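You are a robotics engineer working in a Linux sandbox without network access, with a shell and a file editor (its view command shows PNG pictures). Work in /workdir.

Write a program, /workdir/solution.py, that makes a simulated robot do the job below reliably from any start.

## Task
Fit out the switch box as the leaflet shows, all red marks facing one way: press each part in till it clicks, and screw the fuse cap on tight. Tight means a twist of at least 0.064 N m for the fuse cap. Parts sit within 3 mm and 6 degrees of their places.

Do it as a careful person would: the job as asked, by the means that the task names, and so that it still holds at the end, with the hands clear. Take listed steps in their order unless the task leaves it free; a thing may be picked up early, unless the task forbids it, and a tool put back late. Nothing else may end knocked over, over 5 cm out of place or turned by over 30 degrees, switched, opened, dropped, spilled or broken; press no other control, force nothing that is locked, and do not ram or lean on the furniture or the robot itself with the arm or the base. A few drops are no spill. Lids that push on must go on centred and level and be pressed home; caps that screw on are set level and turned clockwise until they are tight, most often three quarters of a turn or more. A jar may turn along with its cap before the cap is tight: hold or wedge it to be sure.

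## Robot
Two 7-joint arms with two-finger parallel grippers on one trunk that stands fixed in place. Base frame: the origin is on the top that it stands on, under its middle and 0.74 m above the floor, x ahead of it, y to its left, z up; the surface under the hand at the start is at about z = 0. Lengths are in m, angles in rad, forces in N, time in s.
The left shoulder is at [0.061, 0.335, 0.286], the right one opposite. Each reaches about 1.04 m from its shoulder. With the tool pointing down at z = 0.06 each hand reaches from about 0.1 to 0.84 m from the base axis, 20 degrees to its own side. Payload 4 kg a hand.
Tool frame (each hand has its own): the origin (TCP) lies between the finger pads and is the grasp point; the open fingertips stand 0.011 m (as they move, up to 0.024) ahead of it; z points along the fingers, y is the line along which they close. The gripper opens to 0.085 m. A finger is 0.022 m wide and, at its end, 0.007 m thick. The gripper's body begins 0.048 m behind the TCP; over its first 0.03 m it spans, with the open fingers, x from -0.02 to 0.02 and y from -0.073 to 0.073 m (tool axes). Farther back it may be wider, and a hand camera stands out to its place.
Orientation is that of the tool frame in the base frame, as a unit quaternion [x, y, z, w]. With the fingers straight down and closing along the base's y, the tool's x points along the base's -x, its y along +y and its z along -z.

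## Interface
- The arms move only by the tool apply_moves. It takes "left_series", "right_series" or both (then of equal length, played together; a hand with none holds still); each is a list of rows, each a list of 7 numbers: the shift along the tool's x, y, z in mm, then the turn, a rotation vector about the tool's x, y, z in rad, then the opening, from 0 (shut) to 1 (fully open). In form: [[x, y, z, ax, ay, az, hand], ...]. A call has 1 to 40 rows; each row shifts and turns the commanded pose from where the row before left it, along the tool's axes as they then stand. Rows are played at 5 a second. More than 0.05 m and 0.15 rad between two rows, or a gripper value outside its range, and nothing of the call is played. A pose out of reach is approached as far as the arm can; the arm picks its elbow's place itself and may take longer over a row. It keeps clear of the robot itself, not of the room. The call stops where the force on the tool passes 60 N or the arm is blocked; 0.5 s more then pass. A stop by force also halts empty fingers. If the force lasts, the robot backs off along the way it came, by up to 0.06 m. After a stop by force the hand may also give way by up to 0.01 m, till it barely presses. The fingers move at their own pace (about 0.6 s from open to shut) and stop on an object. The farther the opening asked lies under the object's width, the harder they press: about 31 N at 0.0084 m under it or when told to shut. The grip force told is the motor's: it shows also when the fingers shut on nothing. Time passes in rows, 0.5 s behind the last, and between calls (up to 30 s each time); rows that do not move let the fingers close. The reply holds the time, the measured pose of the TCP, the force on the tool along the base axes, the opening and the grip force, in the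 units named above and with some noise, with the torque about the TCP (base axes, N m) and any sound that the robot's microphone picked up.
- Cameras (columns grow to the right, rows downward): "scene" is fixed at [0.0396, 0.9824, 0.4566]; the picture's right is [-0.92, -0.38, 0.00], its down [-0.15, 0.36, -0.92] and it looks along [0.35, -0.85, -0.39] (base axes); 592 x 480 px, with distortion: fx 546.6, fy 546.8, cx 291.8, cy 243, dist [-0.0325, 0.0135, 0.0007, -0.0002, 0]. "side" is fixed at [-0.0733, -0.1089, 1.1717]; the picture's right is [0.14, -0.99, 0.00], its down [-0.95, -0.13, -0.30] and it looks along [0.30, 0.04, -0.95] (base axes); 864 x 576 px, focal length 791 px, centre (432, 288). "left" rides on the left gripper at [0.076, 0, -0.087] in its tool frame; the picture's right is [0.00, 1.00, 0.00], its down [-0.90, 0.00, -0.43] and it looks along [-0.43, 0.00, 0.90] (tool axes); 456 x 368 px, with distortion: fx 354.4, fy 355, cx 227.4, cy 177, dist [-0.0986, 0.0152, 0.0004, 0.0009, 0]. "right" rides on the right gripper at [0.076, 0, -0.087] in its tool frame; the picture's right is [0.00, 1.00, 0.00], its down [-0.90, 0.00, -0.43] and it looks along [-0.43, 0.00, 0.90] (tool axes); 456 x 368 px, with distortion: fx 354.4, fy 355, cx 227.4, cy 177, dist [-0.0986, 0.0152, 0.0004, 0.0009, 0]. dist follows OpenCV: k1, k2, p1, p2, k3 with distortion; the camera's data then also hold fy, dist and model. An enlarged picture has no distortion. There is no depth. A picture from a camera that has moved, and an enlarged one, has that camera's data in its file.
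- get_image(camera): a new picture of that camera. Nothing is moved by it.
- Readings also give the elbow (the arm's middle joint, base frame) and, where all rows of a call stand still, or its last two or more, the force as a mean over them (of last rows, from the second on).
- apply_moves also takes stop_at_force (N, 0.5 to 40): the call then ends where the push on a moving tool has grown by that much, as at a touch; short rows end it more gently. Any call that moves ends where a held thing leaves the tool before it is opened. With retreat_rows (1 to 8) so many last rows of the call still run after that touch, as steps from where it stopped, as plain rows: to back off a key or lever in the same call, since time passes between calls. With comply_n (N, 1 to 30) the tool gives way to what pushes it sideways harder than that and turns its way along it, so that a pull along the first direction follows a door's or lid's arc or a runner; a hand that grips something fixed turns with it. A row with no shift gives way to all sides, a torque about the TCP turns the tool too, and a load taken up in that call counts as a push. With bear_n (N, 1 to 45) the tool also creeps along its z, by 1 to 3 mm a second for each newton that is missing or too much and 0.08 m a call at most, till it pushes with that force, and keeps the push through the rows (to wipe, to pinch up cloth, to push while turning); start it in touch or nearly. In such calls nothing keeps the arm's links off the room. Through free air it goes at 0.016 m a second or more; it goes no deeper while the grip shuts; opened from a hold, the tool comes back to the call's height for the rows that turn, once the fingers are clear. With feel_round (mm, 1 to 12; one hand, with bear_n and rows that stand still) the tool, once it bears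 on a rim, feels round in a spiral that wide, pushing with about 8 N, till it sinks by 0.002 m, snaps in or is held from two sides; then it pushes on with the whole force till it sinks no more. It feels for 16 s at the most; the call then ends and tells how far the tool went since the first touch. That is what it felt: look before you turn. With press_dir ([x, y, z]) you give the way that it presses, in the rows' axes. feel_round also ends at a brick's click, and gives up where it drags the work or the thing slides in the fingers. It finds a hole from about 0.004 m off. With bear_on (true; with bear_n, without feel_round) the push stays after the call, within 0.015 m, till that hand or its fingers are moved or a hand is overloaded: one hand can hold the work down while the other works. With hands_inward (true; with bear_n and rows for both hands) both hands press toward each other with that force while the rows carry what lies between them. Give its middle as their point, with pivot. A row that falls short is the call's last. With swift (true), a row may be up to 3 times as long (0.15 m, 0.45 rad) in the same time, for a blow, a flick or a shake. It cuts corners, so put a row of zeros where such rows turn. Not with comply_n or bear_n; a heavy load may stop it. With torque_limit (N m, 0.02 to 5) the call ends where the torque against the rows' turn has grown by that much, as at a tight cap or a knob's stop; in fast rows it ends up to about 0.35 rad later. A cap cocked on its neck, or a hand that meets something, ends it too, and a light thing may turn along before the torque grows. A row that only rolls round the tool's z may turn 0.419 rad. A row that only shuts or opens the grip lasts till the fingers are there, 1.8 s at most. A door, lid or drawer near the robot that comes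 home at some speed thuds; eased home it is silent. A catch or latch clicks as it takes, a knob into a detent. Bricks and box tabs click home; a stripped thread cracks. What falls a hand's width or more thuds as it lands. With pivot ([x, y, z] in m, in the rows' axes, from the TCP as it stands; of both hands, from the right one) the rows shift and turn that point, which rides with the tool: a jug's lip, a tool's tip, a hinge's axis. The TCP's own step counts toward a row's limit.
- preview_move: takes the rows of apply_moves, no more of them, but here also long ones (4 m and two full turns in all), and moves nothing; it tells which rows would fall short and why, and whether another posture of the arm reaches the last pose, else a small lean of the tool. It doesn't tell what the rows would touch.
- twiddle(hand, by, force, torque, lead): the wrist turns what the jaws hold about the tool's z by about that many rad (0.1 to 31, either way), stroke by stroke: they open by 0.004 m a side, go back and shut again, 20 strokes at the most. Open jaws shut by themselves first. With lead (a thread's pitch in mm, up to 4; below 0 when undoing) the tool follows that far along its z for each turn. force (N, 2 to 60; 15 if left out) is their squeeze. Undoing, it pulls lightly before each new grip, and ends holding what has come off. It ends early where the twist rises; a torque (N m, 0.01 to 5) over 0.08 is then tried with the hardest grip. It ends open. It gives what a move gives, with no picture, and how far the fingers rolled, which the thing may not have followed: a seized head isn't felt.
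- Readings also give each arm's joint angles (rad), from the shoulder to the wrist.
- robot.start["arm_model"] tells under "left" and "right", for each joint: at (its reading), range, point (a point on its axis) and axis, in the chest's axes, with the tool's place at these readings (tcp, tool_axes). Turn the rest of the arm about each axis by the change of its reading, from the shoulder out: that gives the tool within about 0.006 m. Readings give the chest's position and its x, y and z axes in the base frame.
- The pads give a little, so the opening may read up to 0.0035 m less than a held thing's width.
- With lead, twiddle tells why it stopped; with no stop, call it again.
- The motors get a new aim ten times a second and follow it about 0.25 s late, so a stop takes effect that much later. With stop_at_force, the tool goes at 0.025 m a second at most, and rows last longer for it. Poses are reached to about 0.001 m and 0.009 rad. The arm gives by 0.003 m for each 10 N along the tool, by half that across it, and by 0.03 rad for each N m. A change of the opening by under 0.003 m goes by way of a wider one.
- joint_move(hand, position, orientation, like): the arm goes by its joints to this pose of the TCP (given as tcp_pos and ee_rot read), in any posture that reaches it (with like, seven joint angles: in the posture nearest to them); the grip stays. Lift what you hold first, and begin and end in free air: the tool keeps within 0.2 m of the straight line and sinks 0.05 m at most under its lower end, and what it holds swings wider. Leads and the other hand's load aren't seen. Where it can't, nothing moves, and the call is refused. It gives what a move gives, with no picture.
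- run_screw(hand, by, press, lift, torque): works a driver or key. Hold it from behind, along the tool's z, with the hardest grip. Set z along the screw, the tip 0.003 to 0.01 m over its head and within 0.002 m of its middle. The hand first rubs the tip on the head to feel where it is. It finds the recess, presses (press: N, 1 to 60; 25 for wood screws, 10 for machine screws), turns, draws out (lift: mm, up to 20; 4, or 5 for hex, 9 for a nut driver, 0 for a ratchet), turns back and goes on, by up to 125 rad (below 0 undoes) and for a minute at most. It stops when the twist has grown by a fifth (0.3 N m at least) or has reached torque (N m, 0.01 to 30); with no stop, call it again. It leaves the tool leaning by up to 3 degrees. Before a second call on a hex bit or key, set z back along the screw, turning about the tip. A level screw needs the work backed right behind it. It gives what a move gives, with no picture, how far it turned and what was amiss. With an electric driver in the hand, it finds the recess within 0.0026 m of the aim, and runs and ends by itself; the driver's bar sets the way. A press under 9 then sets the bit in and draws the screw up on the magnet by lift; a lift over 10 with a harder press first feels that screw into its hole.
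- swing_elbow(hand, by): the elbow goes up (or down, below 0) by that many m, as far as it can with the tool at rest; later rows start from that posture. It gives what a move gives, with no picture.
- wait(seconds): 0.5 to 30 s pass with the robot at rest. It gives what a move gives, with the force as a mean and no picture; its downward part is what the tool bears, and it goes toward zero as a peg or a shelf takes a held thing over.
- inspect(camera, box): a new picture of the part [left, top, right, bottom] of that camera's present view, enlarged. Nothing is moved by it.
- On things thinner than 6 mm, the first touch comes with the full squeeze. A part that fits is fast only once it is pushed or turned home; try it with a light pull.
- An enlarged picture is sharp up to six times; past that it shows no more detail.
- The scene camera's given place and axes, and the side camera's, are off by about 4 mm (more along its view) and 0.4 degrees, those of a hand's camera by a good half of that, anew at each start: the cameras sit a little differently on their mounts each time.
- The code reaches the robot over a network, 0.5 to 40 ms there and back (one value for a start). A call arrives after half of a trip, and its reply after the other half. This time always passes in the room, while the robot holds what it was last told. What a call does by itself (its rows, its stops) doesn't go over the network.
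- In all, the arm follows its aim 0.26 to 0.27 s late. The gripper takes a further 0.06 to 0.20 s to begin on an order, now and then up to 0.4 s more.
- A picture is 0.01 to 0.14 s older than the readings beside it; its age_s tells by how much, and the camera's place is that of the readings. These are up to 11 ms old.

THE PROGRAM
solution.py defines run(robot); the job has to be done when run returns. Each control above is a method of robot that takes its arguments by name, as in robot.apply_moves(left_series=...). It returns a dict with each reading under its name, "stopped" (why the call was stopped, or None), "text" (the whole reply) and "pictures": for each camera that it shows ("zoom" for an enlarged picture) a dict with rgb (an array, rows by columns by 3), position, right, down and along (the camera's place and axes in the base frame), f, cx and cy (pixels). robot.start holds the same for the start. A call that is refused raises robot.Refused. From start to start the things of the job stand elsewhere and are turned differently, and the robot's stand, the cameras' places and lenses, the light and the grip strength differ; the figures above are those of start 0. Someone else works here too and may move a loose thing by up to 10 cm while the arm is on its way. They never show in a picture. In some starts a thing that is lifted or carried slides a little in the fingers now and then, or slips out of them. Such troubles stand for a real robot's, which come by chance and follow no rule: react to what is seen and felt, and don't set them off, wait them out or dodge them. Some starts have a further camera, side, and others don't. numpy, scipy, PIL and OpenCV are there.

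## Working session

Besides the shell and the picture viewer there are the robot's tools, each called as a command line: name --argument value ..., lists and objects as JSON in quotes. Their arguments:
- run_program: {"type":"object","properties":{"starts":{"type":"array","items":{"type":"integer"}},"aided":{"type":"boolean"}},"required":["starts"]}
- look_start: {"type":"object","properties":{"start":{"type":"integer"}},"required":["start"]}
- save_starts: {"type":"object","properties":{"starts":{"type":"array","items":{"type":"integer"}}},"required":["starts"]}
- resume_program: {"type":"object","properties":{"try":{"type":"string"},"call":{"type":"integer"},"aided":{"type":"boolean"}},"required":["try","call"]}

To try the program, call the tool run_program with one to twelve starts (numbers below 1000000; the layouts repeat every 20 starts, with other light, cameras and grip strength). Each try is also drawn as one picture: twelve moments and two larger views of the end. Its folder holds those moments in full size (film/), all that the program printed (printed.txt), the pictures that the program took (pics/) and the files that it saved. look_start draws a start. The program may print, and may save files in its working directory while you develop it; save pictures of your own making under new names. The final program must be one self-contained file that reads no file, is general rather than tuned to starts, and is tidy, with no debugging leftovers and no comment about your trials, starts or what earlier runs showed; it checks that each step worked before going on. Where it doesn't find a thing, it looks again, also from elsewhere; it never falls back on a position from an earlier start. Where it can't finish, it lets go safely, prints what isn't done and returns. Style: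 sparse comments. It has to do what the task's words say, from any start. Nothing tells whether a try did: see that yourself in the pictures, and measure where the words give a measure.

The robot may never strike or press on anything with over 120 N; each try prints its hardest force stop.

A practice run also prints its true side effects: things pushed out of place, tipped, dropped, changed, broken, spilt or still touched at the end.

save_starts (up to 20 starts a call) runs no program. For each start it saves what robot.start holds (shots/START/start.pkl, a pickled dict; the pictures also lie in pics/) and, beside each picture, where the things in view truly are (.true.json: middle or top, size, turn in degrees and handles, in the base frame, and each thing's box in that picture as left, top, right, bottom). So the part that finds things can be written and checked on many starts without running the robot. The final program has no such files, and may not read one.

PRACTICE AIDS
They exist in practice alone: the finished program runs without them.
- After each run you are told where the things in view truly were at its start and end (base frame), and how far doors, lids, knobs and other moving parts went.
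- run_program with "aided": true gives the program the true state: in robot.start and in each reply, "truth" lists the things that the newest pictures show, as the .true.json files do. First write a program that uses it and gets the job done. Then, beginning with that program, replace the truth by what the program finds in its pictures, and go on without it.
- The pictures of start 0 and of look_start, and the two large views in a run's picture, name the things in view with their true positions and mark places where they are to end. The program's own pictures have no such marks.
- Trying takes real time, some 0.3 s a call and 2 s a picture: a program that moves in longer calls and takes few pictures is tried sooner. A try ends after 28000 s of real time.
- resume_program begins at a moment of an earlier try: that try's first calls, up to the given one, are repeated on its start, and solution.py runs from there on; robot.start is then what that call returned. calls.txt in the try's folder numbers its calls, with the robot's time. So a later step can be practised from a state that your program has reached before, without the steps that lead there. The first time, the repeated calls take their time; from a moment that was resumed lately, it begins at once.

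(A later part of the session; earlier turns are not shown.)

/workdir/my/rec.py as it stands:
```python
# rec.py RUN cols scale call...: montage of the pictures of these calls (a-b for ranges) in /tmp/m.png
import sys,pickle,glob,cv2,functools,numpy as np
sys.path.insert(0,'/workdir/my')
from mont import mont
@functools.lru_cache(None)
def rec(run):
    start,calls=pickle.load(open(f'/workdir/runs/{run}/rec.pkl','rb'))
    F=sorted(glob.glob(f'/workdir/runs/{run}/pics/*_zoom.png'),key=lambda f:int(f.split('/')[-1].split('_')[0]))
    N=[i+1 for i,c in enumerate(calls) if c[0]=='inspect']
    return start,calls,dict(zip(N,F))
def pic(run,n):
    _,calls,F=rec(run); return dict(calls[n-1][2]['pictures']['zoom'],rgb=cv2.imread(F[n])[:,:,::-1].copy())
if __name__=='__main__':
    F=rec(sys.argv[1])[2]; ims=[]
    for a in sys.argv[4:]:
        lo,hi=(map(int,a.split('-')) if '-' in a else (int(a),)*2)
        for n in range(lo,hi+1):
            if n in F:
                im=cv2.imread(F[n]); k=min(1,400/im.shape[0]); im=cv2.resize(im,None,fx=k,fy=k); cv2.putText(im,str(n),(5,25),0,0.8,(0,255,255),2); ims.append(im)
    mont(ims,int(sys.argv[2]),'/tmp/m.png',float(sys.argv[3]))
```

```bash
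cd /workdir && cat src/scout.py
```

```text
from plan import *

LOOKS = 40
BOX_TOP = 0.042
# Heights at which ground must be seen free to count as bare: some parts stand on thin pins.
LEVELS = (0.004, 0.022)


def cells(P):
    return tuple(np.moveaxis(((P - GROUND[0, 0]) / CELL)[..., :2].round().astype(int).clip(0, np.array(GROUND.shape[:2]) - 1), -1, 0))


def around(p, radius):
    return p + np.concatenate([level(ring(r, 12), 0) for r in np.arange(0, radius, 0.004)])


class Scout:
    """Finds things with the hand cameras and keeps track of them."""

    def __init__(self, room):
        self.room, self.wanted, self.box_used = room, dict(PARTS), False
        self.doubt()

    def doubt(self, spot=None):
        """Forgets which ground was seen bare, so that it is looked over anew, first round the spot."""
        self.clear = np.zeros((*GROUND.shape[:2], len(LEVELS)), bool)
        self.odd, self.interest = np.zeros(GROUND.shape[:2], np.float32), np.ones(GROUND.shape[:2], np.float32)
        self.box_looks = []
        if spot is not None:
            self.odd += np.exp(-np.linalg.norm(GROUND - spot * (X + Y), axis=2) / 0.08)

    def look(self, arm, P=None, pad=0, at=None):
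        """A picture in which all known things but the one looked at count as being in the way."""
        view = arm.picture(P, pad)
        others = [thing for thing in self.room.things + [arm.held] if thing and thing is not at and thing.solid]
        view.blockers = [(gripper(arm.gap, False), arm.T, 0.001)] + [(thing.shape, thing.T, -0.0005) for thing in others]
        for shape, T, _ in view.blockers[:1] + [(t.shape, t.T, 0) for t in others if t.kind in ('trunk', 'arm base') or t is arm.held]:
            view.open[view.cover(shape, T, int(view.f / 100))] = 0
        if self.box_used and at is not self.room.box:
            view.account_for(self.room.box.shape, self.room.box.T)
        return view

    def visit(self, spot, distance, arms=None, eyes=()):
        """Brings a camera to where it sees the spot well, from another side than the given eyes."""
        room, found, tries = self.room, [], 0
        R = np.array([rot(Z, turn) @ rot(Y, lean) @ DOWN for turn in np.arange(24) * np.pi / 12 for lean in (0, 0.25, -0.25)])
        for arm in arms or room.arms:
            for far in (1, 1.25, 1.6):
                T = np.array([pose(r, spot - r @ (arm.camera[:3, 3] + arm.camera[:3, 2] * distance * far)) for r in R])
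                T = aloft(T, arm.outline())
                q, valid = arm.chain.solve(T)
                eye = (T @ arm.camera)[:, :3, 3]
                cost = 0.3 * np.abs(q - arm.q).max(1) + 4 * np.arccos(-T[:, 2, 2].clip(-1, 1)) + 3 * (far - 1) + (arm is not room.active)
                cost += 5 * max(np.linalg.norm(spot[:2] - arm.chain.shoulder[:2]) - 0.55, 0)
                cost += sum(3 * np.maximum(unit((eye - spot)[:, :2]) @ unit((other - spot)[:2]), 0) for other in eyes)
                found += [(cost[i], arm, T[i], q[i], eye[i]) for i in np.flatnonzero(valid)]
        target = spot + level(ring(0.03, 6), 0.01)
        for i, (cost, arm, T, q, eye) in enumerate(found):
            hidden = sum(t.shape.hides(apply(inv(t.T), target), apply(inv(t.T), eye)).mean() for t in room.of('leaflet', 'trunk', 'arm base'))
            found[i] = cost + 8 * hidden, arm, T, q
        for _, arm, T, q in sorted(found, key=lambda option: option[0]):
            if room.spare(arm, q[None], arm.outline())[0] > 0.025:
                try:
                    room.travel(arm, T)
                    return arm
                except Trouble:
                    tries += 1
                    if tries > 3:
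                        raise
        raise Trouble('no place to look from')

    def survey(self):
        """Looks all round with both hands and finds the table, the leaflet, the box and the trays."""
        room, views = self.room, {}
        room.things = room.of('trunk', 'arm base')
        for arm in room.arms:
            arm.line(lifted(arm.T, 0.36 - arm.T[2, 3]))
        for arm, y in zip(room.arms, (0.28, -0.25)):
            T = np.array([pose(R @ DOWN, (0.3, y, 0.36)) for R in rot(Z, np.arange(5) * np.pi / 2.5)])
            q, valid = arm.chain.solve(T)
            views[arm] = []
            for i in np.argsort(-q[:, 6] * arm.q[6]):
                if valid[i] and room.route(arm, T[i]):
                    room.move(arm, T[i])
                    views[arm].append(self.look(arm))
        every = sum(views.values(), [])
        room.table, top = find_table(every)
        leaflet = Thing('leaflet', find_leaflet(every, room.table, top))
        room.box = Thing('box', find_box(SHAPES['box'], every, GROUND[::5, ::5][self.inside(GROUND[::5, ::5])]))
        room.things += [leaflet, room.box]
        room.choose_homes()
        for arm in room.arms[::-1]:
            self.calibrate(arm)
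            for view in views[arm]:
                view.T = view.given @ arm.mount
        leaflet.T = refine(leaflet.shape, every, leaflet.T, FLAT, (8, 5, 3, 2))
        room.things += [Thing('tray', T) for T in find_trays(every)]
        if room.of('tray'):
            T = np.array([tray.T @ pose(R, 0.004 * Z) for tray in room.of('tray') for R in rot(Z, np.arange(4) * np.pi / 2)])
            rack = refine(SHAPES['rack'], every, search(SHAPES['rack'], every, T, 0.006, True, 2)[0][0], FLAT)
            room.things.append(Thing('rack', rack))
        self.expect()
        for view in every:
            self.note(view)

    def expect(self):
        """Supposes missing parts that are hard to spot to be at their places on the rack."""
        for rack, (kind, at) in itertools.product(self.room.of('rack'), RACK_PLACES):
            guess = Thing(kind, rack.T @ pose(p=np.multiply(at, MM)), 0.6)
            if kind in self.missing() and all(np.linalg.norm(part.middle - guess.middle) > 0.03 for part in self.room.of(kind)):
                self.room.things.append(guess)

    def calibrate(self, arm):
        """Measures how the arm's camera sits on its mount, by the box seen from all sides."""
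        box = self.room.box
        for _ in range(4):
            views = []
            for distance in (0.42, 0.3, 0.42, 0.3):
                self.visit(box.middle, distance, [arm], [view.eye for view in views])
                views.append(self.look(arm, box.corners, 0.015, box))
            starts = [refine(box.shape, views, box.T @ pose(R), FLAT, (8, 5, 3)) for R in rot(Z, np.array([0, np.pi]))]
            T, mount = calibrate(box.shape, views, max(starts, key=lambda T: support(box.shape, views, T, 0.003)), FLAT)
            if min(support(box.shape, [view], T)[0] for view in views) > BOX_SEEN:
                box.T, arm.mount = T, mount
                return
            self.find_box(arm)
        raise Trouble('the box was not made out')

    def find_box(self, arm):
        box, eyes = self.room.box, []
        for _ in range(3):
            self.visit(box.middle, 0.42, [arm], eyes)
            view = self.look(arm, at=box)
            eyes.append(view.eye)
            T = find_box(box.shape, [view], GROUND[::3, ::3][np.linalg.norm(GROUND[::3, ::3] - box.middle, axis=2) < 0.2])
            if support(box.shape, [view], T, 0.002)[0] > BOX_SEEN:
                box.T = T
                return self.room.choose_homes()
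        raise Trouble('the box was not found')

    def track_box(self, arm):
        """Measures where the box stands now; finds it anew, from higher up, if it has been moved."""
        box = self.room.box
        view = self.look(arm, at=box)
        T = refine(box.shape, [view], box.T, (0.003, 0.003, 1e-4, 1e-4, 1e-4, 0.01))
        there = support(box.shape, [view], T)[0] > BOX_SEEN
        if there:
            box.T = T
        else:
            self.find_box(arm)
        return there

    def inside(self, P):
        return ((P[..., :2] > self.room.table[0] + 0.02) & (P[..., :2] < self.room.table[1] - 0.02)).all(-1)

    def missing(self):
        return [kind for kind, count in self.wanted.items() if sum(part.sure for part in self.room.of(kind)) < count]

    def kinds(self, framing):
        """What an unknown thing may be. The fuse is too plain to be looked for unless it is missing."""
        return [kind for kind, count in self.wanted.items()
                if count and (kind == 'frame') == framing and not (kind == 'fuse' and self.room.of(kind))]

    def fresh(self, view, framing):
        """The patches in the view that nothing known explains and where no other view showed bare ground."""
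        for P in blobs(view, unclaimed(view, self.room.things), framing):
            inside = self.inside(P)
            if inside.mean() > 0.5:
                covered = [np.unique(np.c_[cells(view.ground(view.project(P[inside]), z))], axis=0) for z in LEVELS]
                if framing or any((~self.clear[(*covered[k].T, k)]).sum() > 2 for k in range(len(LEVELS))):
                    yield P[inside]

    def note(self, view):
        """Marks the ground that shows bare or odd, and drops parts that prove not to be there."""
        ground = bare(view) & (view.open > 0)
        for part in self.room.of(*PARTS):
            if part.kind not in ('frame', 'fuse') and view.pick(ground, apply(part.T, part.shape.spot)).mean() > 0.75:
                self.forget(part)
        size = int(0.005 * view.f / view.eye[2]) | 1
        self.clear |= view.pick(cv2.erode(np.uint8(ground), np.ones((size, size))), GROUND[:, :, None] + np.outer(LEVELS, Z)) > 0
        for P in self.fresh(view, False):
            self.odd[cells(P)] = 1

    def forget(self, part):
        if part in self.room.things:
            self.room.things.remove(part)
        if part.sure:
            self.doubt(part.middle)
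        else:
            self.clear[np.linalg.norm(GROUND - part.middle * (X + Y), axis=2) < 0.025] = True

    def settled(self, part):
        """The part set level on what it stands on, if it stands."""
        view, shape, floor, found = part.views[-1], part.shape, self.room.floor(part.middle), []
        if part.kind in ('fuse', 'frame') and part.T[:3, 2] @ (2 * Z - unit(part.middle)) < 0:
            part.T = overturned(shape, part.T)
        R = rot(Z, np.arctan2(part.T[1, 0], part.T[0, 0]))
        for z in (0.054, 0.042, 0.023, 0.011, 0.004, 0) if part.upright else ():
            T = pose(R, view.ground(view.project(part.middle), z + shape.middle[2]) - R @ shape.middle)
            foot = apply(T, shape.cloud[shape.cloud[:, 2] < MM])
            borne = any(((t.distance(foot - MM * Z) < 0) & (t.distance(foot + MM * Z) > 0)).any() for t in self.room.of('tray', 'rack', 'box'))
            if abs(z - part.T[2, 3]) < 0.012 and (borne or z == floor):
                found.append(judged(part.kind, T, part.views, FLAT))
        low = part.corners[:, 2].min() - floor
        if not found and len(part.views) == 1 and abs(low) < 0.008:
            part.T = shifted(part.T, view.ground(view.project(part.middle), part.middle[2] - low) - part.middle)
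        part = next((thing for thing in found if thing.fit > max(t.fit for t in found + [part] * int(low > 0)) - 0.06), part)
        if part.kind == 'knob':
            part.T = striped(part.T, view)
        return part

    def make_out(self, views, P, kinds, earlier=(), floors=(0.002,)):
        """The part at the points P that is neither a known thing nor a piece of the box, if there is one."""
        view, box = views[-1], self.room.box
        boxless = unclaimed(view, [thing for thing in self.room.things if thing is not box])
        free = boxless & unclaimed(view, [box])

        def new(kind, T):
            P, share = skin(SHAPES[kind], T, view)
            on_top = (view.pick(boxless, P) & (P[:, 2] > BOX_TOP) & (box.distance(P) > 0)) @ share > 0.4
            return view.pick(free, P) @ share > 0.3 or on_top and novelty(SHAPES[kind], view, T) > 0.1

        part = identify(views, P, kinds, new, earlier, floors)
        if part and (box.distance(part.middle[None] * (X + Y) + 0.02 * Z)[0] > 0 or new(part.kind, part.T)):
            return self.settled(part)

    def scan_box(self):
        """Looks for a missing part on top of the box."""
        box, eyes = self.room.box, list(self.box_looks)
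        self.box_looks.append(box.middle)
        arm = self.visit(box.middle + 0.03 * Z, 0.32, eyes=eyes)
        if self.track_box(arm):
            view = self.look(arm, box.corners, 0.02)
            self.box_looks[-1] = view.eye
            top = apply(box.T, np.mgrid[-100:101:3, -80:81:3, 60:61].reshape(3, -1).T * MM)
            part = self.make_out([view], top, self.missing(), floors=(BOX_TOP + 0.003,))
            self.room.things += [part] if part and part.fit > 0.5 else []
        self.scan(arm)

    def scan(self, arm):
        """Looks at the ground under the camera and, while parts are missing, makes out whatever is new on it."""
        room, view = self.room, self.look(arm)
        self.note(view)
        whole = cv2.erode(np.uint8(~view.cover(*view.blockers[0][:2], int(view.f / 100))), np.ones((9, 9)), borderValue=0)
        self.interest[view.pick(cv2.erode(whole * view.open, np.ones((45, 45)), borderValue=0), GROUND) > 0] *= 0.2
        for framing in (True, False):
            for P in self.fresh(view, framing):
                if not set(self.missing()) & set(self.kinds(framing)) or not framing and not view.pick(whole, P).all():
                    continue
                close, area = view if framing else self.look(arm, P, 0.03), view.scale(P.mean(0)) ** -2
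                for _ in range(3):
                    part = self.make_out([close], P, self.kinds(framing))
                    if not part or part.fit < 0.45:
                        break
                    room.things.append(part)
                    P = P[~close.pick(close.cover(part.shape, part.T, int(close.f / 150)), P)]
                    if not part.solid or len(P) * area < (300 if framing else 100) * MM ** 2:
                        break

    def examine(self, arm, part):
        """Looks closely at a part and puts what is really there in its place, if anything is."""
        view, framing = self.look(arm, part.corners, 0.02, part), part.kind == 'frame'
        self.room.things.remove(part)
        raised = part.corners[:, 2].min() > 0.02
        P = apply(part.T, part.shape.spot) if framing else around(part.middle, 0.025 if raised else 0.015)
        floors = (0.028, BOX_TOP, 0.054) if raised else (0.002,)
        seen = self.make_out([view], P, self.kinds(framing), [part], floors)
        if seen and not seen.sure and part.views:
            both = self.make_out(part.views[-2:] + [view], P, self.kinds(framing), [part, seen], floors)
            if not both or both.fit > min(seen.fit - 0.1, 0.62) and verdict(both.shape, [view], both.T)[0] > 0.5:
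                seen = both
        if not seen or seen.fit < 0.52:
            self.forget(part)
            return None
        if seen.kind == part.kind:
            if seen.kind == 'fuse' and seen.T[:3, 2] @ part.T[:3, 2] < 0:
                seen.T = overturned(seen.shape, seen.T)
            seen.T = min(twins(seen.shape, seen.T, True), key=lambda T: np.abs(T - part.T).sum())
            seen.sure |= part.sure and seen.fit > 0.8
        seen.failed, seen.looks = part.failed, part.looks
        self.room.things.append(seen)
        return seen

    def unknown(self):
        """For each ground cell, how much it is worth a look."""
        unknown = np.uint8(self.inside(GROUND) & ~self.clear.all(2))
        for thing in self.room.things:
            if thing.kind != 'tray':
                for points, _ in thing.shape.solids:
                    hull = cv2.convexHull(np.int32(cells(apply(thing.T, points * MM))[::-1]).T.copy())
                    cv2.polylines(cv2.fillConvexPoly(unknown, hull, 0), [hull], True, 0, 5)
        return cv2.morphologyEx(unknown, cv2.MORPH_OPEN, np.ones((2, 2))) * self.interest

    def look_on(self):
        """Takes the most telling look: at a doubtful part, else at odd or unseen ground. If none is left, doubts all."""
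        room, missing, unknown = self.room, self.missing(), self.unknown()
        odd, unseen = (cv2.GaussianBlur(m, (0, 0), 6) * 72 * np.pi for m in (unknown * self.odd, unknown))
        unsure = [part for part in room.of(*PARTS) if not part.sure and part.looks < 4]
        part = max(unsure, key=lambda part: part.fit + 0.2 * (part.kind in missing), default=None)
        if part and (odd.max() < 5 or part.kind in missing):
            part.looks += 1
            arm = self.visit(part.middle, 0.3 if part.kind == 'frame' else 0.25, eyes=[view.eye for view in part.views])
            self.examine(arm, part)
            self.scan(arm)
        elif self.box_used and len(self.box_looks) < 1 + (odd.max() < 5) + (unseen.max() < 5):
            self.scan_box()
        elif unseen.max() > 5:
            spot = GROUND.reshape(-1, 3)[np.argmax(odd if odd.max() >= 5 else unseen)]
            self.interest[np.linalg.norm(GROUND - spot, axis=2) < 0.06] *= 0.3
            self.scan(self.visit(np.r_[spot[:2].clip(*room.table + [[0.12], [-0.12]]), 0], 0.34))
        else:
            room.things = [thing for thing in room.things if thing.sure]
            for part in room.of(*PARTS):
                part.sure, part.looks = False, 0
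            self.doubt()
            self.expect()

    def seek(self, kind=None):
        """Looks about till all parts are known for sure, though not for long once the given kind is."""
        for look in range(LOOKS):
            if not self.missing():
                self.room.things = [thing for thing in self.room.things if thing.sure]
            if not self.missing() or look > 8 and any(part.sure for part in self.room.of(kind)):
                return
            with contextlib.suppress(Trouble):
                self.look_on()
```

```bash
cd /workdir && cat src/job.py; cat my/devtail.py; cat my/ed.py
```

```text
from scout import *

# The leaflet's steps: kind, place of its foot in the box's frame, and height of the foot where it first touches (mm).
Step = collections.namedtuple('Step', 'kind seat entry')
BACK_ROW = ('pilot lamp', 'narrow switch', 'three-pin socket', 'fan regulator')
FRONT_ROW = ('fuse holder', 'narrow switch', 'two-pin socket', 'wide switch')
STEPS = [Step(kind, (x, y, 24), 42) for y, row in zip(SLOT_Y, (BACK_ROW, FRONT_ROW)) for x, kind in zip(SLOT_X, row)]
STEPS += [Step('frame', (0, y, 42), 54) for y in SLOT_Y]
STEPS += [Step('fuse', (SLOT_X[0], SLOT_Y[1], 36), 60), Step('knob', (SLOT_X[3], SLOT_Y[0], 54), 65),
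          Step('fuse cap', (SLOT_X[0], SLOT_Y[1], 58), 68),
          Step('adaptor', (SLOT_X[2], SLOT_Y[0], 38.5), 54), Step('night lamp', (SLOT_X[2], SLOT_Y[1], 38), 54)]
# Opening of the fingers, and height above the foot, at which the fingertips press a part home (mm).
PRESS = {kind: (37, 30) for kind in PARTS} | {'frame': (50, 10), 'fuse': (0, 31.7), 'knob': (0, 16.5), 'adaptor': (10, 48), 'night lamp': (0, 61)}
SILENT = ('fuse', 'fuse cap')
# Parts that would unlatch their module if they were pulled out again.
RIDERS = ('knob', 'adaptor', 'night lamp')
CAP_TWIST, CAP_TRAVEL = 0.12, 3.5
ATTEMPTS = 20


class Job:
    def __init__(self, robot):
        self.room = Room(robot)
        self.scout, self.planner = Scout(self.room), Planner(self.room)
        self.todo, self.fitted = list(STEPS), []

    def place(self, step):
        return self.room.box.T @ pose(p=np.multiply(step.seat, MM))

    def goals(self, step):
        """Poses in which the part may be let go at its seat, and their costs. The fuse may fall the last bit."""
        goals = twins(SHAPES[step.kind], self.place(step))
        if step.kind == 'fuse':
            return np.r_[lifted(goals, 0.005), lifted(goals, 0.011)], np.repeat([0, 0.5], len(goals))
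        return goals, np.zeros(len(goals))

    def pick(self, arm, part, grasp):
        """Takes the part up, unless a closer look shows that it is not as thought."""
        room, planned = self.room, part.T @ grasp
        part.failed.append((arm, planned))
        room.rise(arm)
        arm.grip(WIDEST)
        room.travel(arm, backed(planned, STAND_OFF))
        seen = self.scout.examine(arm, part)
        self.scout.scan(arm)
        if seen not in room.things or not seen.sure:
            return False
        if seen.kind != part.kind or np.abs(seen.T - part.T)[:3].max(0) @ [1, 0, 1, 15] > 0.25:
            part.failed.pop()
            return False
        T, across = seen.T @ grasp, width(seen, grasp)
        opening, space = self.planner.opening(seen, grasp)
        if space < -0.0005:
            return False
        arm.grip(opening)
        arm.go(backed(T, 0.045))
        arm.line(T, 0.005, stop_at_force=5)
        if np.linalg.norm(arm.T[:3, 3] - T[:3, 3]) > 0.003:
            arm.line(backed(T, 0.06))
            raise Trouble(f'the fingers did not get round the {part.kind}')
        arm.grip(across - 0.01)
        off = inv(arm.T) @ T
        arm.held, arm.origin, arm.grasp = seen, seen.T, grasp @ inv(pose(rot(Y, rotvec(off[:3, :3])[1]), off[:3, 3] * (X + Z)))
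        room.things.remove(seen)
        if arm.gap > across + 0.002 or not arm.holding:
            self.let_go(arm, opening)
            self.scout.forget(seen)
            raise Trouble(f'the {part.kind} was not in the grip')
        room.rise(arm)
        return True

    def let_go(self, arm, opening):
        arm.held = None
        arm.grip(opening)
        arm.line(backed(arm.aim, 0.05), 0.015)
        self.room.rise(arm)

    def put_down(self, arm, goal):
        part = arm.held
        self.room.travel(arm, lifted(goal, 0.026) @ arm.grasp)
        arm.line(lifted(goal, -0.004) @ arm.grasp, 0.0013, stop_at_force=2.5)
        if part.T[2, 3] > goal[2, 3] + 0.009:
            arm.bear(8, feel_round=3)
        part.views = []
        self.room.things.append(part)
        self.let_go(arm, arm.span + 0.008)

    def recover(self):
        """Frees both hands, putting back what they hold."""
        for arm in self.room.arms:
            if arm.held and not arm.holding:
                self.scout.forget(arm.held)
                arm.held = None
            self.room.rise(arm)
            if arm.held:
                self.put_down(arm, arm.origin)

    def staging(self, part):
        """A plan to put the part down on free ground: upright if that can be done, else on its side."""
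        for attitudes in (np.eye(3)[None], rot(np.array([X, -X, Y, -Y]), np.pi / 2)):
            plan = self.planner.transfer(part, *self.planner.stages(part, attitudes), False)
            if plan:
                return plan

    def choose(self, kind):
        """The best known part of the kind; of the frames, the one that lies first on the rack."""
        first = [rack.T @ [*np.multiply(RACK_PLACES[1][1], MM), 1] for rack in self.room.of('rack') if kind == 'frame']
        self.scout.seek(kind)
        parts = [part for part in self.room.of(kind) if part.sure]
        if not parts:
            raise Trouble(f'no {kind} was found')
        return max(parts, key=lambda part: part.fit - 0.1 * len(part.failed) + any(np.linalg.norm(part.T[:, 3] - at) < 0.04 for at in first))

    def fetch(self, step):
        """Takes up a part so that it can be fitted, and gives the arm; or else brings it a step nearer to that."""
        part = self.choose(step.kind)
        plan = self.planner.transfer(part, *self.goals(step), True)
        detour = None if plan and (plan[3] < 3 or part.kind == 'fuse') else self.staging(part)
        if plan and (not detour or plan[3] < detour[3] + 1.5):
            return plan[0] if self.pick(plan[0], part, plan[1]) else None
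        for thing in sorted(self.room.of(*PARTS), key=lambda thing: np.linalg.norm(thing.middle - part.middle)):
            if thing is not part and thing.sure and np.linalg.norm(thing.middle - part.middle) < thing.shape.radius + 0.08:
                detour = detour or self.staging(thing)
            if detour:
                arm, grasp, goal, _ = detour
                if self.pick(arm, thing, grasp):
                    self.put_down(arm, goal)
                return None
        self.scout.forget(part)
        raise Trouble(f'no way to grip the {part.kind}')

    def line_up(self, arm, step):
        """Brings the held part to just over its seat, going by the newest pictures of the box; gives its goal."""
        room = self.room
        for _ in range(5):
            goal = self.planner.goal(arm, *self.goals(step))
            if goal is None:
                raise Trouble(f'the {step.kind} cannot be fitted as it is held')
            place = inv(room.box.T) @ goal
            room.travel(arm, aloft(goal @ arm.grasp, arm.outline()))
            for height in (13, 7):
                if not self.scout.track_box(arm):
                    break
                goal = room.box.T @ place
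                if self.planner.goal(arm, goal[None], np.zeros(1)) is None:
                    break
                arm.go(lifted(goal, (step.entry + height) * MM - goal[2, 3]) @ arm.grasp)
            else:
                return goal
        raise Trouble(f'the {step.kind} could not be lined up')

    def push_in(self, arm, goal, entry):
        """Lowers the held part and presses it home; tells whether it got there, and whether it clicked."""
        part, clicks = arm.held, self.room.clicks

        def state():
            clicked = self.room.clicks > clicks
            return part.T[2, 3] - goal[2, 3] < 0.004 + 0.0025 * clicked, clicked

        arm.line(lifted(goal, (entry + 0.0015 - goal[2, 3]) * (part.kind != 'fuse')) @ arm.grasp, 0.0013, stop_at_force=3)
        if part.kind != 'fuse':
            arm.bear(7, 14)
        if part.T[2, 3] > entry - 0.003:
            arm.bear(8, feel_round=3)
        for force in () if part.kind in SILENT else (12, 18, 25):
            if part.T[2, 3] < entry - 0.003 and not all(state()):
                arm.bear(force)
        return state()

    def screw(self, arm):
        """Turns the cap on; tells whether it got tight. One that jams early sits cocked, and is undone."""
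        axis, span, start = apply(inv(arm.grasp), arm.held.shape.middle), arm.span, arm.q[6]
        free_turn = arm.chain.range[6, 1] - 0.15 - start * arm.chain.sign[6]
        if free_turn > 0.2:
            arm.rows([[0, 0, 0, 0, 0, 0.2]] * min(int(free_turn / 0.2), 20), bear_n=4, pivot=axis.tolist(), torque_limit=0.15)
        turned, centred = abs(arm.q[6] - start), pose(arm.T[:3, :3], apply(arm.T, axis * (X + Y)))
        arm.held = None
        arm.grip(span + 0.008)
        arm.go(centred)
        for _ in range(4):
            stopped = arm.call('twiddle', hand=arm.hand, by=6.3, force=15, torque=CAP_TWIST, lead=2)
            turned += abs(arm.readings['fingers rolled'])
            if stopped:
                break
        if turned < np.pi:
            arm.call('twiddle', hand=arm.hand, by=-turned - 1, force=30, lead=-2)
        arm.aim, arm.opening = arm.T, arm.gap
        self.let_go(arm, span + 0.011)
        return 'torque' in (stopped or '') and turned > np.pi

    def press(self, step):
        """Presses a fitted part home with the fingertips, on its rim or its top."""
        room, (gap, height), turn = self.room, np.multiply(PRESS[step.kind], MM), 0
        if step.kind == 'three-pin socket' and any(other.kind == 'adaptor' for other in self.fitted):
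            gap, turn = 0.0425, np.pi / 2
        G = np.array([pose(rot(Z, turn + k * np.pi) @ rot(Y, lean) @ DOWN) @ pose(p=-tip(gap) * Z) for k in (0, 1) for lean in (0, 0.2, -0.2)])
        G = lifted(G, height + 0.011 * np.abs(G[:, 2, 0]))
        costs = [strain(arm, self.place(step) @ G, 0.05) + (arm is not room.active) * 0.1 for arm in room.arms]
        k, i = np.unravel_index(np.argmin(costs), np.shape(costs))
        arm, clicks = room.arms[k], room.clicks
        arm.grip(gap)
        for _ in range(3):
            room.travel(arm, aloft(self.place(step) @ G[i], arm.outline()))
            if self.scout.track_box(arm):
                T = self.place(step) @ G[i]
                arm.go(lifted(T, 0.022))
                arm.line(lifted(T, -0.002), 0.0015, stop_at_force=4)
                for force in (4,) if step.kind == 'fuse' else (8, 16, 26):
                    if room.clicks <= clicks:
                        arm.bear(force)
                return room.rise(arm)

    def latch(self):
        """Presses parts home, the newest and those near it first, till every one has been heard to click."""
        newest, latching = self.fitted[-1], [step for step in self.fitted if step.kind not in SILENT]
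        for step in sorted(latching, key=lambda step: np.linalg.norm(np.subtract(step.seat, newest.seat) * [1, 1, 0.1])):
            if self.room.clicks < len(latching):
                self.press(step)
        if self.room.clicks < len(latching):
            print(f'A click was not heard at the {newest.kind}, though all parts were pressed home.')
        self.room.readings['clicks'] = len(latching)

    def seated(self, arm, step, clicked):
        """Checks by eye that the part sits at its seat; if it does, it counts as a piece of the box from now on."""
        box, shape, seat = self.room.box, SHAPES[step.kind], step.seat - CAP_TRAVEL * Z * (step.kind == 'fuse cap')
        T = box.T @ pose(p=seat * MM)
        view = self.scout.look(arm, apply(T, shape.corners), 0.01)
        if judged(step.kind, T, [view], (0.001, 0.001, 0.002, 0.01, 0.01, 0.02)).fit < (0.35 if clicked else 0.5):
            return False
        solids, marks = ([(points + seat, paint) for points, paint in pieces] for pieces in (shape.solids, shape.marks))
        box.shape = Shape(box.shape.solids + solids, box.shape.marks + marks, 2)
        return True

    def fit(self):
        """Fits the next part. A frame that doesn't click on one row is tried on the other."""
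        kind = self.todo[0].kind
        arm = self.fetch(self.todo[0])
        if not arm:
            return False
        steps = [step for step in self.todo if step.kind == kind] if kind == 'frame' else self.todo[:1]
        for step, last in zip(itertools.cycle(steps), (False, False, True)):
            home, clicked = self.push_in(arm, self.line_up(arm, step), step.entry * MM)
            if home and (clicked or last or kind in SILENT + RIDERS):
                break
            self.room.rise(arm)
        else:
            raise Trouble(f'the {kind} did not go in')
        if kind == 'fuse cap':
            fast = self.screw(arm)
        else:
            if kind != 'fuse':
                arm.bear(3, 4)
            fast = True
            self.let_go(arm, arm.span + 0.007)
        if not (fast and self.seated(arm, step, clicked)):
            self.scout.doubt(self.place(step)[:3, 3])
            raise Trouble(f'the {kind} does not sit as it should')
        self.todo.remove(step)
        self.fitted.append(step)
        self.scout.wanted[kind] -= 1
        return True

    def persist(self, action, *arguments):
        """Tries an action till it no longer runs into trouble or asks to be done again."""
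        for _ in range(ATTEMPTS):
            try:
                self.recover()
                if action(*arguments) is not False:
                    return
            except (Trouble, ArithmeticError, LookupError, ValueError, cv2.error) as trouble:
                print(f'Trying again: {trouble}.')
        raise Trouble('too many tries')

    def work(self):
        self.persist(self.scout.survey)
        self.persist(self.scout.seek)
        self.scout.box_used = True
        while self.todo:
            self.persist(self.fit)
            if self.fitted[-1].kind == 'fuse':
                self.persist(self.press, self.fitted[-1])
            self.persist(self.latch)

    def finish(self):
        """Leaves the hands empty and clear; a part that can't be put back is set down where it is."""
        with contextlib.suppress(Trouble):
            self.recover()
        for arm in self.room.arms:
            if arm.holding:
                arm.line(lifted(arm.T, -arm.held.corners[:, 2].min()), 0.005, stop_at_force=3)
                self.let_go(arm, arm.span + 0.008)
        for arm in self.room.arms:
            self.room.park(arm)


def run(robot):
    job = Job(robot)
    for stage in (job.work, job.finish):
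        try:
            stage()
        except Trouble as trouble:
            print(f'Stopped: {trouble}.')
    print(f'Not done: {", ".join(step.kind for step in job.todo)}.' if job.todo else 'The switch box is fitted out.')


# ---- development harness ----
import sys, os, pickle, time, traceback, resource
np.set_printoptions(precision=1, suppress=True, linewidth=200)
LOG = []
class Recorder:
    def __init__(s, robot): s.robot, s.start, s.Refused, s.calls, s.t, s.n = robot, robot.start, robot.Refused, [], 0, 0; s.truth = []
    def __getattr__(s, name):
        def call(**k):
            s.n += 1
            if s.t > LIMIT: raise TimeUp
            try: r = getattr(s.robot, name)(**k)
            except s.robot.Refused as e:
                s.calls.append((name, k, str(e))); say('REFUSED', name, str(e)[:200]); raise
            keep = dict(r)
            if 'pictures' in r: keep['pictures'] = {c: dict(p, rgb=int(p['rgb'].sum())) for c, p in r['pictures'].items()}
            s.calls.append((name, k, keep)); s.t = r.get('t', s.t); s.truth = r.get('truth', []) if name == 'inspect' else s.truth
            if name != 'inspect':
                extra = [l for l in r['text'].split('\n') if not l.startswith(('left_', 'right_', 'chest', 't:', 'stops so far')) and 'joints allow' not in l and not l.startswith('truth')]
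                h = k.get('hand') or ('left' if 'left_series' in k else 'right')
                opts = {a: b for a, b in k.items() if a in ('stop_at_force', 'bear_n', 'feel_round', 'torque_limit')}
                if extra or opts or name == 'twiddle': say('  ', name[:5], h[0], opts or '', np.array(r[h + '_tcp_pos']) * 1000, 'F', r[h + '_contact_force'], 'gap', r[h + '_finger_gap'], ' / '.join(extra)[:330])
            return r
        return call
def say(*a):
    LOG.append(f'{REC.n:4d} {REC.t:6.1f} ' + ' '.join(map(str, a)))
    if ECHO: print(LOG[-1])
def ps(T): return f"{T[:3, 3] * 1000} yaw {np.degrees(np.arctan2(T[1, 0], T[0, 0])):.1f} tilt {np.degrees(np.arccos(min(1, T[2, 2]))):.1f}"
def ts(t): return t and f"{t.kind} mid {t.middle * 1000} yaw {np.degrees(np.arctan2(t.T[1, 0], t.T[0, 0])):.1f} tilt {np.degrees(np.arccos(min(1, t.T[2, 2]))):.1f} fit {t.fit:.2f} v{len(t.views)}"
def delta(A, B): D = inv(A) @ B; return f"{D[:3, 3] * 1000} {np.degrees(rotvec(D[:3, :3]))}"
def wrap(cls, name, before=None, after=None):
    f = getattr(cls, name)
    def g(*a, **k):
        b = before(*a, **k) if before else None
        r = f(*a, **k)
        if after: after(r, b, *a, **k)
        return r
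    setattr(cls, name, g)
ECHO, STASH = False, {}
KIND = {'cartridge fuse': 'fuse', 'switch box': 'box', 'trim frame': 'frame', 'regulator knob': 'knob', 'three-pin adaptor': 'adaptor', 'plug-in night lamp': 'night lamp'}
def true_off(t):
    L = [x for x in REC.truth if KIND.get(x['name'], x['name'].replace(' module', '')) == t.kind]
    if not L: return '-'
    x = min(L, key=lambda x: np.linalg.norm(x['centre'] - t.middle))
    return f"{(x['centre'] - t.middle) @ t.T[:3, :3] * 1000} t{x.get('tilt')}"
_support, _judged = support, judged
def support(*a, **k):
    r = STASH['support'] = _support(*a, **k); return r
def judged(*a, **k):
    r = _judged(*a, **k); STASH.setdefault('judged', []).append(r); STASH['judged'] = STASH['judged'][-10:]; return r
wrap(Scout, 'survey', after=lambda r, b, s: say('table', s.room.table.ravel() * 1000, *[f'| {t.kind} {ps(t.T)}' for t in s.room.of('leaflet', 'tray', 'rack', 'box')]))
wrap(Scout, 'calibrate', after=lambda r, b, s, arm: say('calib', arm.hand, delta(np.eye(4), arm.mount), 'box', ps(s.room.box.T), 'sup %.2f' % STASH['support'][0]))
wrap(Scout, 'find_box', after=lambda r, b, s, arm: say('FOUND BOX', ps(s.room.box.T), 'sup %.2f' % STASH['support'][0]))
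wrap(Scout, 'make_out', after=lambda r, b, s, *a, **k: say('see', ts(r), r and r.sure and 'SURE' or ''))
wrap(Scout, 'visit', after=lambda r, b, s, spot, d, *a, **k: say('visit', r.hand, spot * 1000, d))
wrap(Scout, 'examine', after=lambda r, b, s, arm, part: say('examined', part.kind, '->', delta(part.T, r.T) if r else 'GONE'))
wrap(Scout, 'doubt', after=lambda r, b, s, spot=None: spot is not None and say('DOUBT', spot * 1000))
wrap(Scout, 'seek', after=lambda r, b, s, c=None: (not c or s.missing()) and say('seek', s.missing(), len(s.room.of(*PARTS)), 'parts'))
wrap(Scout, 'track_box', lambda s, *a: s.room.box.T, lambda r, b, s, *a: say('box', delta(b, s.room.box.T), 'sup %.2f %.0f' % STASH['support']))
wrap(Planner, 'transfer', after=lambda r, b, s, part, g, c, fitting: say('plan', 'direct' if fitting else 'STAGE', r and f"{r[0].hand} cost {r[3]:.1f} lean {np.degrees(np.arccos(np.clip(-r[1][2, 2], -1, 1))):.0f} goal {r[2][:3, 3] * 1000}"))
wrap(Job, 'fit', lambda s: say('==', s.todo[0].kind), lambda r, b, s: r and say('done', s.fitted[-1].kind, s.fitted[-1].seat, 'clicks', s.room.readings['clicks']))
wrap(Job, 'pick', after=lambda r, b, s, arm, part, G: say('pick', r, 'gap %.1f' % (arm.gap * 1000)))
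wrap(Job, 'put_down', lambda s, arm, goal: say('PUT', arm.held.kind, ps(goal)))
wrap(Job, 'push_in', lambda s, arm, goal, e: say('over', delta(goal, arm.held.T), 'true', true_off(arm.held)), lambda r, b, s, arm, goal, e: say('in', *map(bool, r), delta(goal, arm.held.T)))
wrap(Job, 'seated', after=lambda r, b, s, arm, step, c: say('seated', r, delta(s.place(step), STASH['judged'][-1].T), 'fit %.2f' % STASH['judged'][-1].fit))
wrap(Job, 'press', lambda s, step: say('PRESS', step.kind))
_print = print
def print(*a):
    _print(*a)
    if sys.exc_info()[0] not in (None, Trouble): say('CRASH', traceback.format_exc())
class TimeUp(BaseException): pass
LIMIT = 1600
_init = Trouble.__init__
def _trouble(s, *a): _init(s, *a); say('TROUBLE', *a)
Trouble.__init__ = _trouble
_run = run
def run(robot):
    global REC
    REC, t0 = Recorder(robot), time.process_time()
    try: _run(REC)
    except (Exception, TimeUp): say('CRASH', traceback.format_exc()); _print(LOG[-1])
    say('end cpu %.0f rss %d %s' % (time.process_time() - t0, resource.getrusage(0).ru_maxrss / 1000, os.getcwd())); print(LOG[-1])
    if type(robot).__name__ != 'Replay':
        open('log.txt', 'w').write('\n'.join(LOG) + '\n'); pickle.dump((dict(robot.start), REC.calls), open('rec.pkl', 'wb'))
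def sub(path, old, new):
    path='/workdir/'+path; s=open(path).read()
    assert s.count(old)==1, (path, s.count(old), old)
    open(path,'w').write(s.replace(old,new))
def between(path, a, b, new):
    path='/workdir/'+path; s=open(path).read(); i=s.index(a); j=s.index(b,i) if b else len(s)
    open(path,'w').write(s[:i]+new+s[j:])
```

```bash
cd /workdir && cat my/t41.py; cat my/t47.py | head -60; cat my/replay.py; cat my/t20.py; ls runs | tail -30; du -sh runs
```

```text
# which kind wins at the true place of each part seen whole and close
import sys,pickle,re
from replay import *
import rec as R
def views(run,g):
    "views of a run with blockers of the gripper only; truth list"
    start,calls,F=R.rec(run); mounts={}
    for l in open(f'/workdir/runs/{run}/log.txt'):
        if ' calib ' in l:
            v=[np.array(x.split(),float) for x in re.findall(r'\[([^\]]*)\]',l)]; mounts[l.split()[3]]=g['pose'](g['Rot'].from_rotvec(np.radians(v[1])).as_matrix(),v[0]/1000)
    now=dict(start)
    for n,(name,k,r) in enumerate(calls,1):
        if isinstance(r,dict): now.update(r)
        if n not in F: continue
        r=dict(now); h=k['camera']
        if h not in mounts: continue
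        def make(n=n,r=r,h=h):
            v=g['View'](R.pic(run,n),mounts[h]); T=g['pose'](g['Rot'].from_quat(r[h+'_ee_rot']).as_matrix(),r[h+'_tcp_pos'])
            v.blockers=[(g['gripper'](r[h+'_finger_gap'],False),T,0.001)]; v.open[v.cover(*v.blockers[0][:2],int(v.f/100))]=0; return v
        yield n,k,r,make
if __name__=='__main__':
    g=program(); globals().update({k:v for k,v in g.items() if not k.startswith('__')})
    name=lambda t:KIND.get(t['name'],t['name'].replace(' module',''))
    out=[]
    for run in sys.argv[1:]:
      for n,k,r,make in views(run,g):
        if k['box'][2]-k['box'][0]>300 or n<42: continue
        v=None
        for t in r.get('truth',[]):
            kind=name(t)
            if kind not in PARTS or t['tilt']>1 or t['centre'][2]>0.03 or kind in('frame','fuse'): continue
            v=v or make(); Rm=rot(Z,np.radians(t['yaw'])); T=pose(Rm,np.array(t['centre'])-Rm@SHAPES[kind].middle)
            if np.linalg.norm(v.project(np.array(t['centre']))/v.size-0.5)>0.15: continue
            res=[]
            for kk in PARTS:
                if kk in('frame','fuse'): continue
                for a in range(4 if SHAPES[kk].symmetry==1 else 2 if SHAPES[kk].symmetry==2 else 1):
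                    top=t['centre'][2]+SHAPES[kind].middle[2]; z=T[2,3]+2*SHAPES[kk].middle[2]
                    p=v.ground(v.project(np.r_[t['centre'][:2],top]),z); p[2]=T[2,3]
                    j=judged(kk,pose(Rm@rot(Z,a*np.pi/2),p),[v],LEVEL); res.append((j.worth,kk,a,j.fit))
            good=[x for x in res if x[1]==kind and x[2]==0][0]; bad=max(x for x in res if x is not good)
            print(run[-2:],n,kind,'fit %.2f worth %.0f'%(good[3],good[0]),'| rival',bad[1],bad[2],'fit %.2f worth %.0f'%(bad[3],bad[0]),'  <<<<' if bad[0]>0.7*good[0] else '')
# colour casts: tones of box top and of parts per run and camera
import sys,glob,os
from t41 import *
g=program(); globals().update({k:v for k,v in g.items() if not k.startswith('__')})
name=lambda t:KIND.get(t['name'],t['name'].replace(' module',''))
tone=lambda rgb: np.log(rgb+12)@np.float32([[1/3,1,-.5],[1/3,0,1],[1/3,-1,-.5]])
out=[]
for run in sorted(os.path.basename(d) for d in glob.glob('/workdir/runs/02[7-9]*')):
    start,calls,F=R.rec(run); rows=[]
    first=[int(l.split()[0]) for l in open(f'/workdir/runs/{run}/log.txt') if ' done ' in l or ' calib ' in l]
    for n,k,r,make in views(run,g):
        if n>first[1]+250 or n<20: continue
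        v=None
        for t in r.get('truth',[]):
            kind=name(t)
            if t['tilt']>1: continue
            if kind=='box' and n<=first[1] or kind in('three-pin socket','two-pin socket','fan regulator','wide switch','narrow switch','knob','frame') and t['centre'][2]<0.03:
                v=v or make(); sh=SHAPES[kind]; Rm=rot(Z,np.radians(t['yaw'])); T=pose(Rm,np.array(t['centre'])-Rm@sh.middle)
                i,area=sh.spots_seen(apply(inv(T),v.eye)); i=i[(sh.normal[i,2]>0.9)&(sh.paint[i]==PAINT[sh.solids[0][1]])]; P=apply(T,sh.spot[i]); ok=v.shows(P)
                if ok.mean()>0.8:
                    uv=v.project(P[ok]).round().astype(int); rows.append((run,k['camera'],kind,n,np.median(v.rgb[uv[:,1],uv[:,0]],0),np.array(t['centre'])))
    out+=rows
    for h in ('left','right'):
        s=f'{run[-2:]} {h[0]}'
        for kind in ('box','three-pin socket','two-pin socket','wide switch','knob','frame'):
            a=[tone(x[4]) for x in rows if x[1]==h and x[2]==kind]
            s+=' | '+kind[:3]+(' %.2f %5.2f %5.2f'%tuple(np.median(a,0)) if a else ' '*17)
        print(s)
pickle.dump(out,open('tones.pkl','wb'))
# replay.py RUN [from-call]: runs the present source against a recorded try, up to the first call that differs
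import sys,pickle,subprocess,cv2,numpy as np,glob,os
class Diverged(BaseException): pass
class Replay:
    replay=True
    class Refused(Exception): pass
    def __init__(s,run,loose=False,stop=None):
        s.dir=f'/workdir/runs/{run}'; s.start,s.calls=pickle.load(open(s.dir+'/rec.pkl','rb')); s.files=sorted(glob.glob(s.dir+'/pics/*_zoom.png'),key=lambda f:int(f.split('/')[-1].split('_')[0])); s.k=0; s.i=0; s.loose=loose; s.stop=stop
    def __getattr__(s,name):
        def call(**k):
            if s.i>=len(s.calls) or s.i==s.stop: raise Diverged('end')
            n,kk,r=s.calls[s.i]; s.i+=1
            if n!=name or (name=='joint_move' and np.abs(np.subtract(k['position'],kk['position'])).max()>0.02): raise Diverged(f'call {s.i}: {name} vs {n}')
            if isinstance(r,str): raise s.Refused(r)
            r=dict(r)
            if name=='inspect':
                p=r['pictures']['zoom']; rgb=cv2.imread(s.files[s.k])[:,:,::-1].copy(); s.k+=1; assert int(rgb.sum())==p['rgb']; r['pictures']={'zoom':dict(p,rgb=rgb)}
            return r
        return call
def program(path=None):
    if not path: path=f'/tmp/dev_{os.getpid()}.py'; subprocess.run(['/workdir/my/mk.sh','dev',path])
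    g={'__name__':'sol'}; exec(compile(open(path).read(),path,'exec'),g); return g
def until(run,stop,g=None):
    "replays up to call `stop`; gives the program's globals and the job"
    g=g or program(); jobs=[]; g['wrap'](g['Job'],'__init__',lambda s,r:jobs.append(s))
    try: g['run'](Replay(run,stop=stop))
    except Diverged as e: print('stopped:',e)
    return g,jobs[0]
if __name__=='__main__':
    g,job=until(sys.argv[1],int(sys.argv[3]) if sys.argv[3:] else None)
    print('\n'.join(l for l in g['LOG'] if int(l[:4])>=int((sys.argv+[0])[2])))
# planner alone, on true poses
import sys,time
from data import *
from job import *
BIG=pickle.load(open('/workdir/my/big.pkl','rb'))
class R: pass
def mkjob(s):
    r=R(); r.start=pickle.load(open(f'/workdir/shots/{s%20}/start.pkl','rb'))
    job=Job(r); room=job.room; room.table,found=BIG[s]
    room.things+=[Thing(k,T) for k,T in found if k!='box']
    for k,T,t in things(s):
        if t['tilt']>0:
            Rm=rot(Z,np.radians(t['yaw']))@rot(Y if k=='narrow switch' else X,np.radians(t['tilt'])*(-1 if s==37 else 1)); T=pose(Rm,np.array(t['centre'])-Rm@SHAPES[k].middle)
        room.things.append(Thing(k,T))
    if not room.of('fuse'): room.things.append(Thing('fuse',room.of('rack')[0].T@pose(p=np.array(RACK_PLACES[0][1])*MM)))
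    room.box=room.of('box')[0]; room.choose_homes(); return job
if __name__=='__main__':
  for s in map(int,sys.argv[1:]) if sys.argv[1:] else SETS:
    job=mkjob(s); room=job.room; out=[]; t0=time.time()
    for step in STEPS:
        kind,seat=step.kind,np.array(step.seat)*MM
        if not room.of(kind): out.append(f'{kind}: none'); continue
        part=room.of(kind)[0]
        for rep in range(4):
            plan=job.planner.transfer(part,*job.goals(step),True)
            d=lambda p:f"{p[0].hand[0]} c{p[3]:.1f} lean{np.degrees(np.arccos(-p[1][2,2])):.0f} tilt{np.degrees(np.arccos(min(1,-(part.T@p[1])[2,2]))):.0f}"
            if plan: 
                room.active=plan[0]
                if plan[3]>1.8 or rep or not part.upright: out.append(f'{kind}: '+d(plan))
                break
            st=job.planner.transfer(part,*job.planner.stages(part,np.eye(3)[None]),False)
            if not st: st=job.planner.transfer(part,*job.planner.stages(part,rot(np.array([X,-X,Y,-Y]),np.pi/2)),False); out.append('side')
            if not st: out.append(f'{kind}: NOWAY {part.middle}'); break
            out.append(f'{kind} {part.middle[:2].round(2)} STAGE {d(st)} {st[2][:2,3].round(2)}'); part.T=st[2]; room.active=st[0]
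        room.things.remove(part); sh=part.shape
        room.box.shape=Shape(room.box.shape.solids+[(p+seat/MM,c) for p,c in sh.solids],room.box.shape.marks+[(p+seat/MM,c) for p,c in sh.marks],2)
    print(s%20,round(time.time()-t0),'s homes',[a.home[0][:2,3].round(2).tolist() for a in room.arms],'\n   ','\n    '.join(out),flush=True)
021_start0
021_start4
021_start5
021_start9
022_start40
022_start41
022_start42
022_start43
022_start44
022_start45
022_start46
022_start47
022_start48
022_start49
023_start43
024_start43
025_start43
027_start60
028_start61
028_start65
028_start70
028_start71
028_start72
028_start73
028_start74
028_start75
028_start76
028_start77
028_start78
028_start79
973M	runs
```

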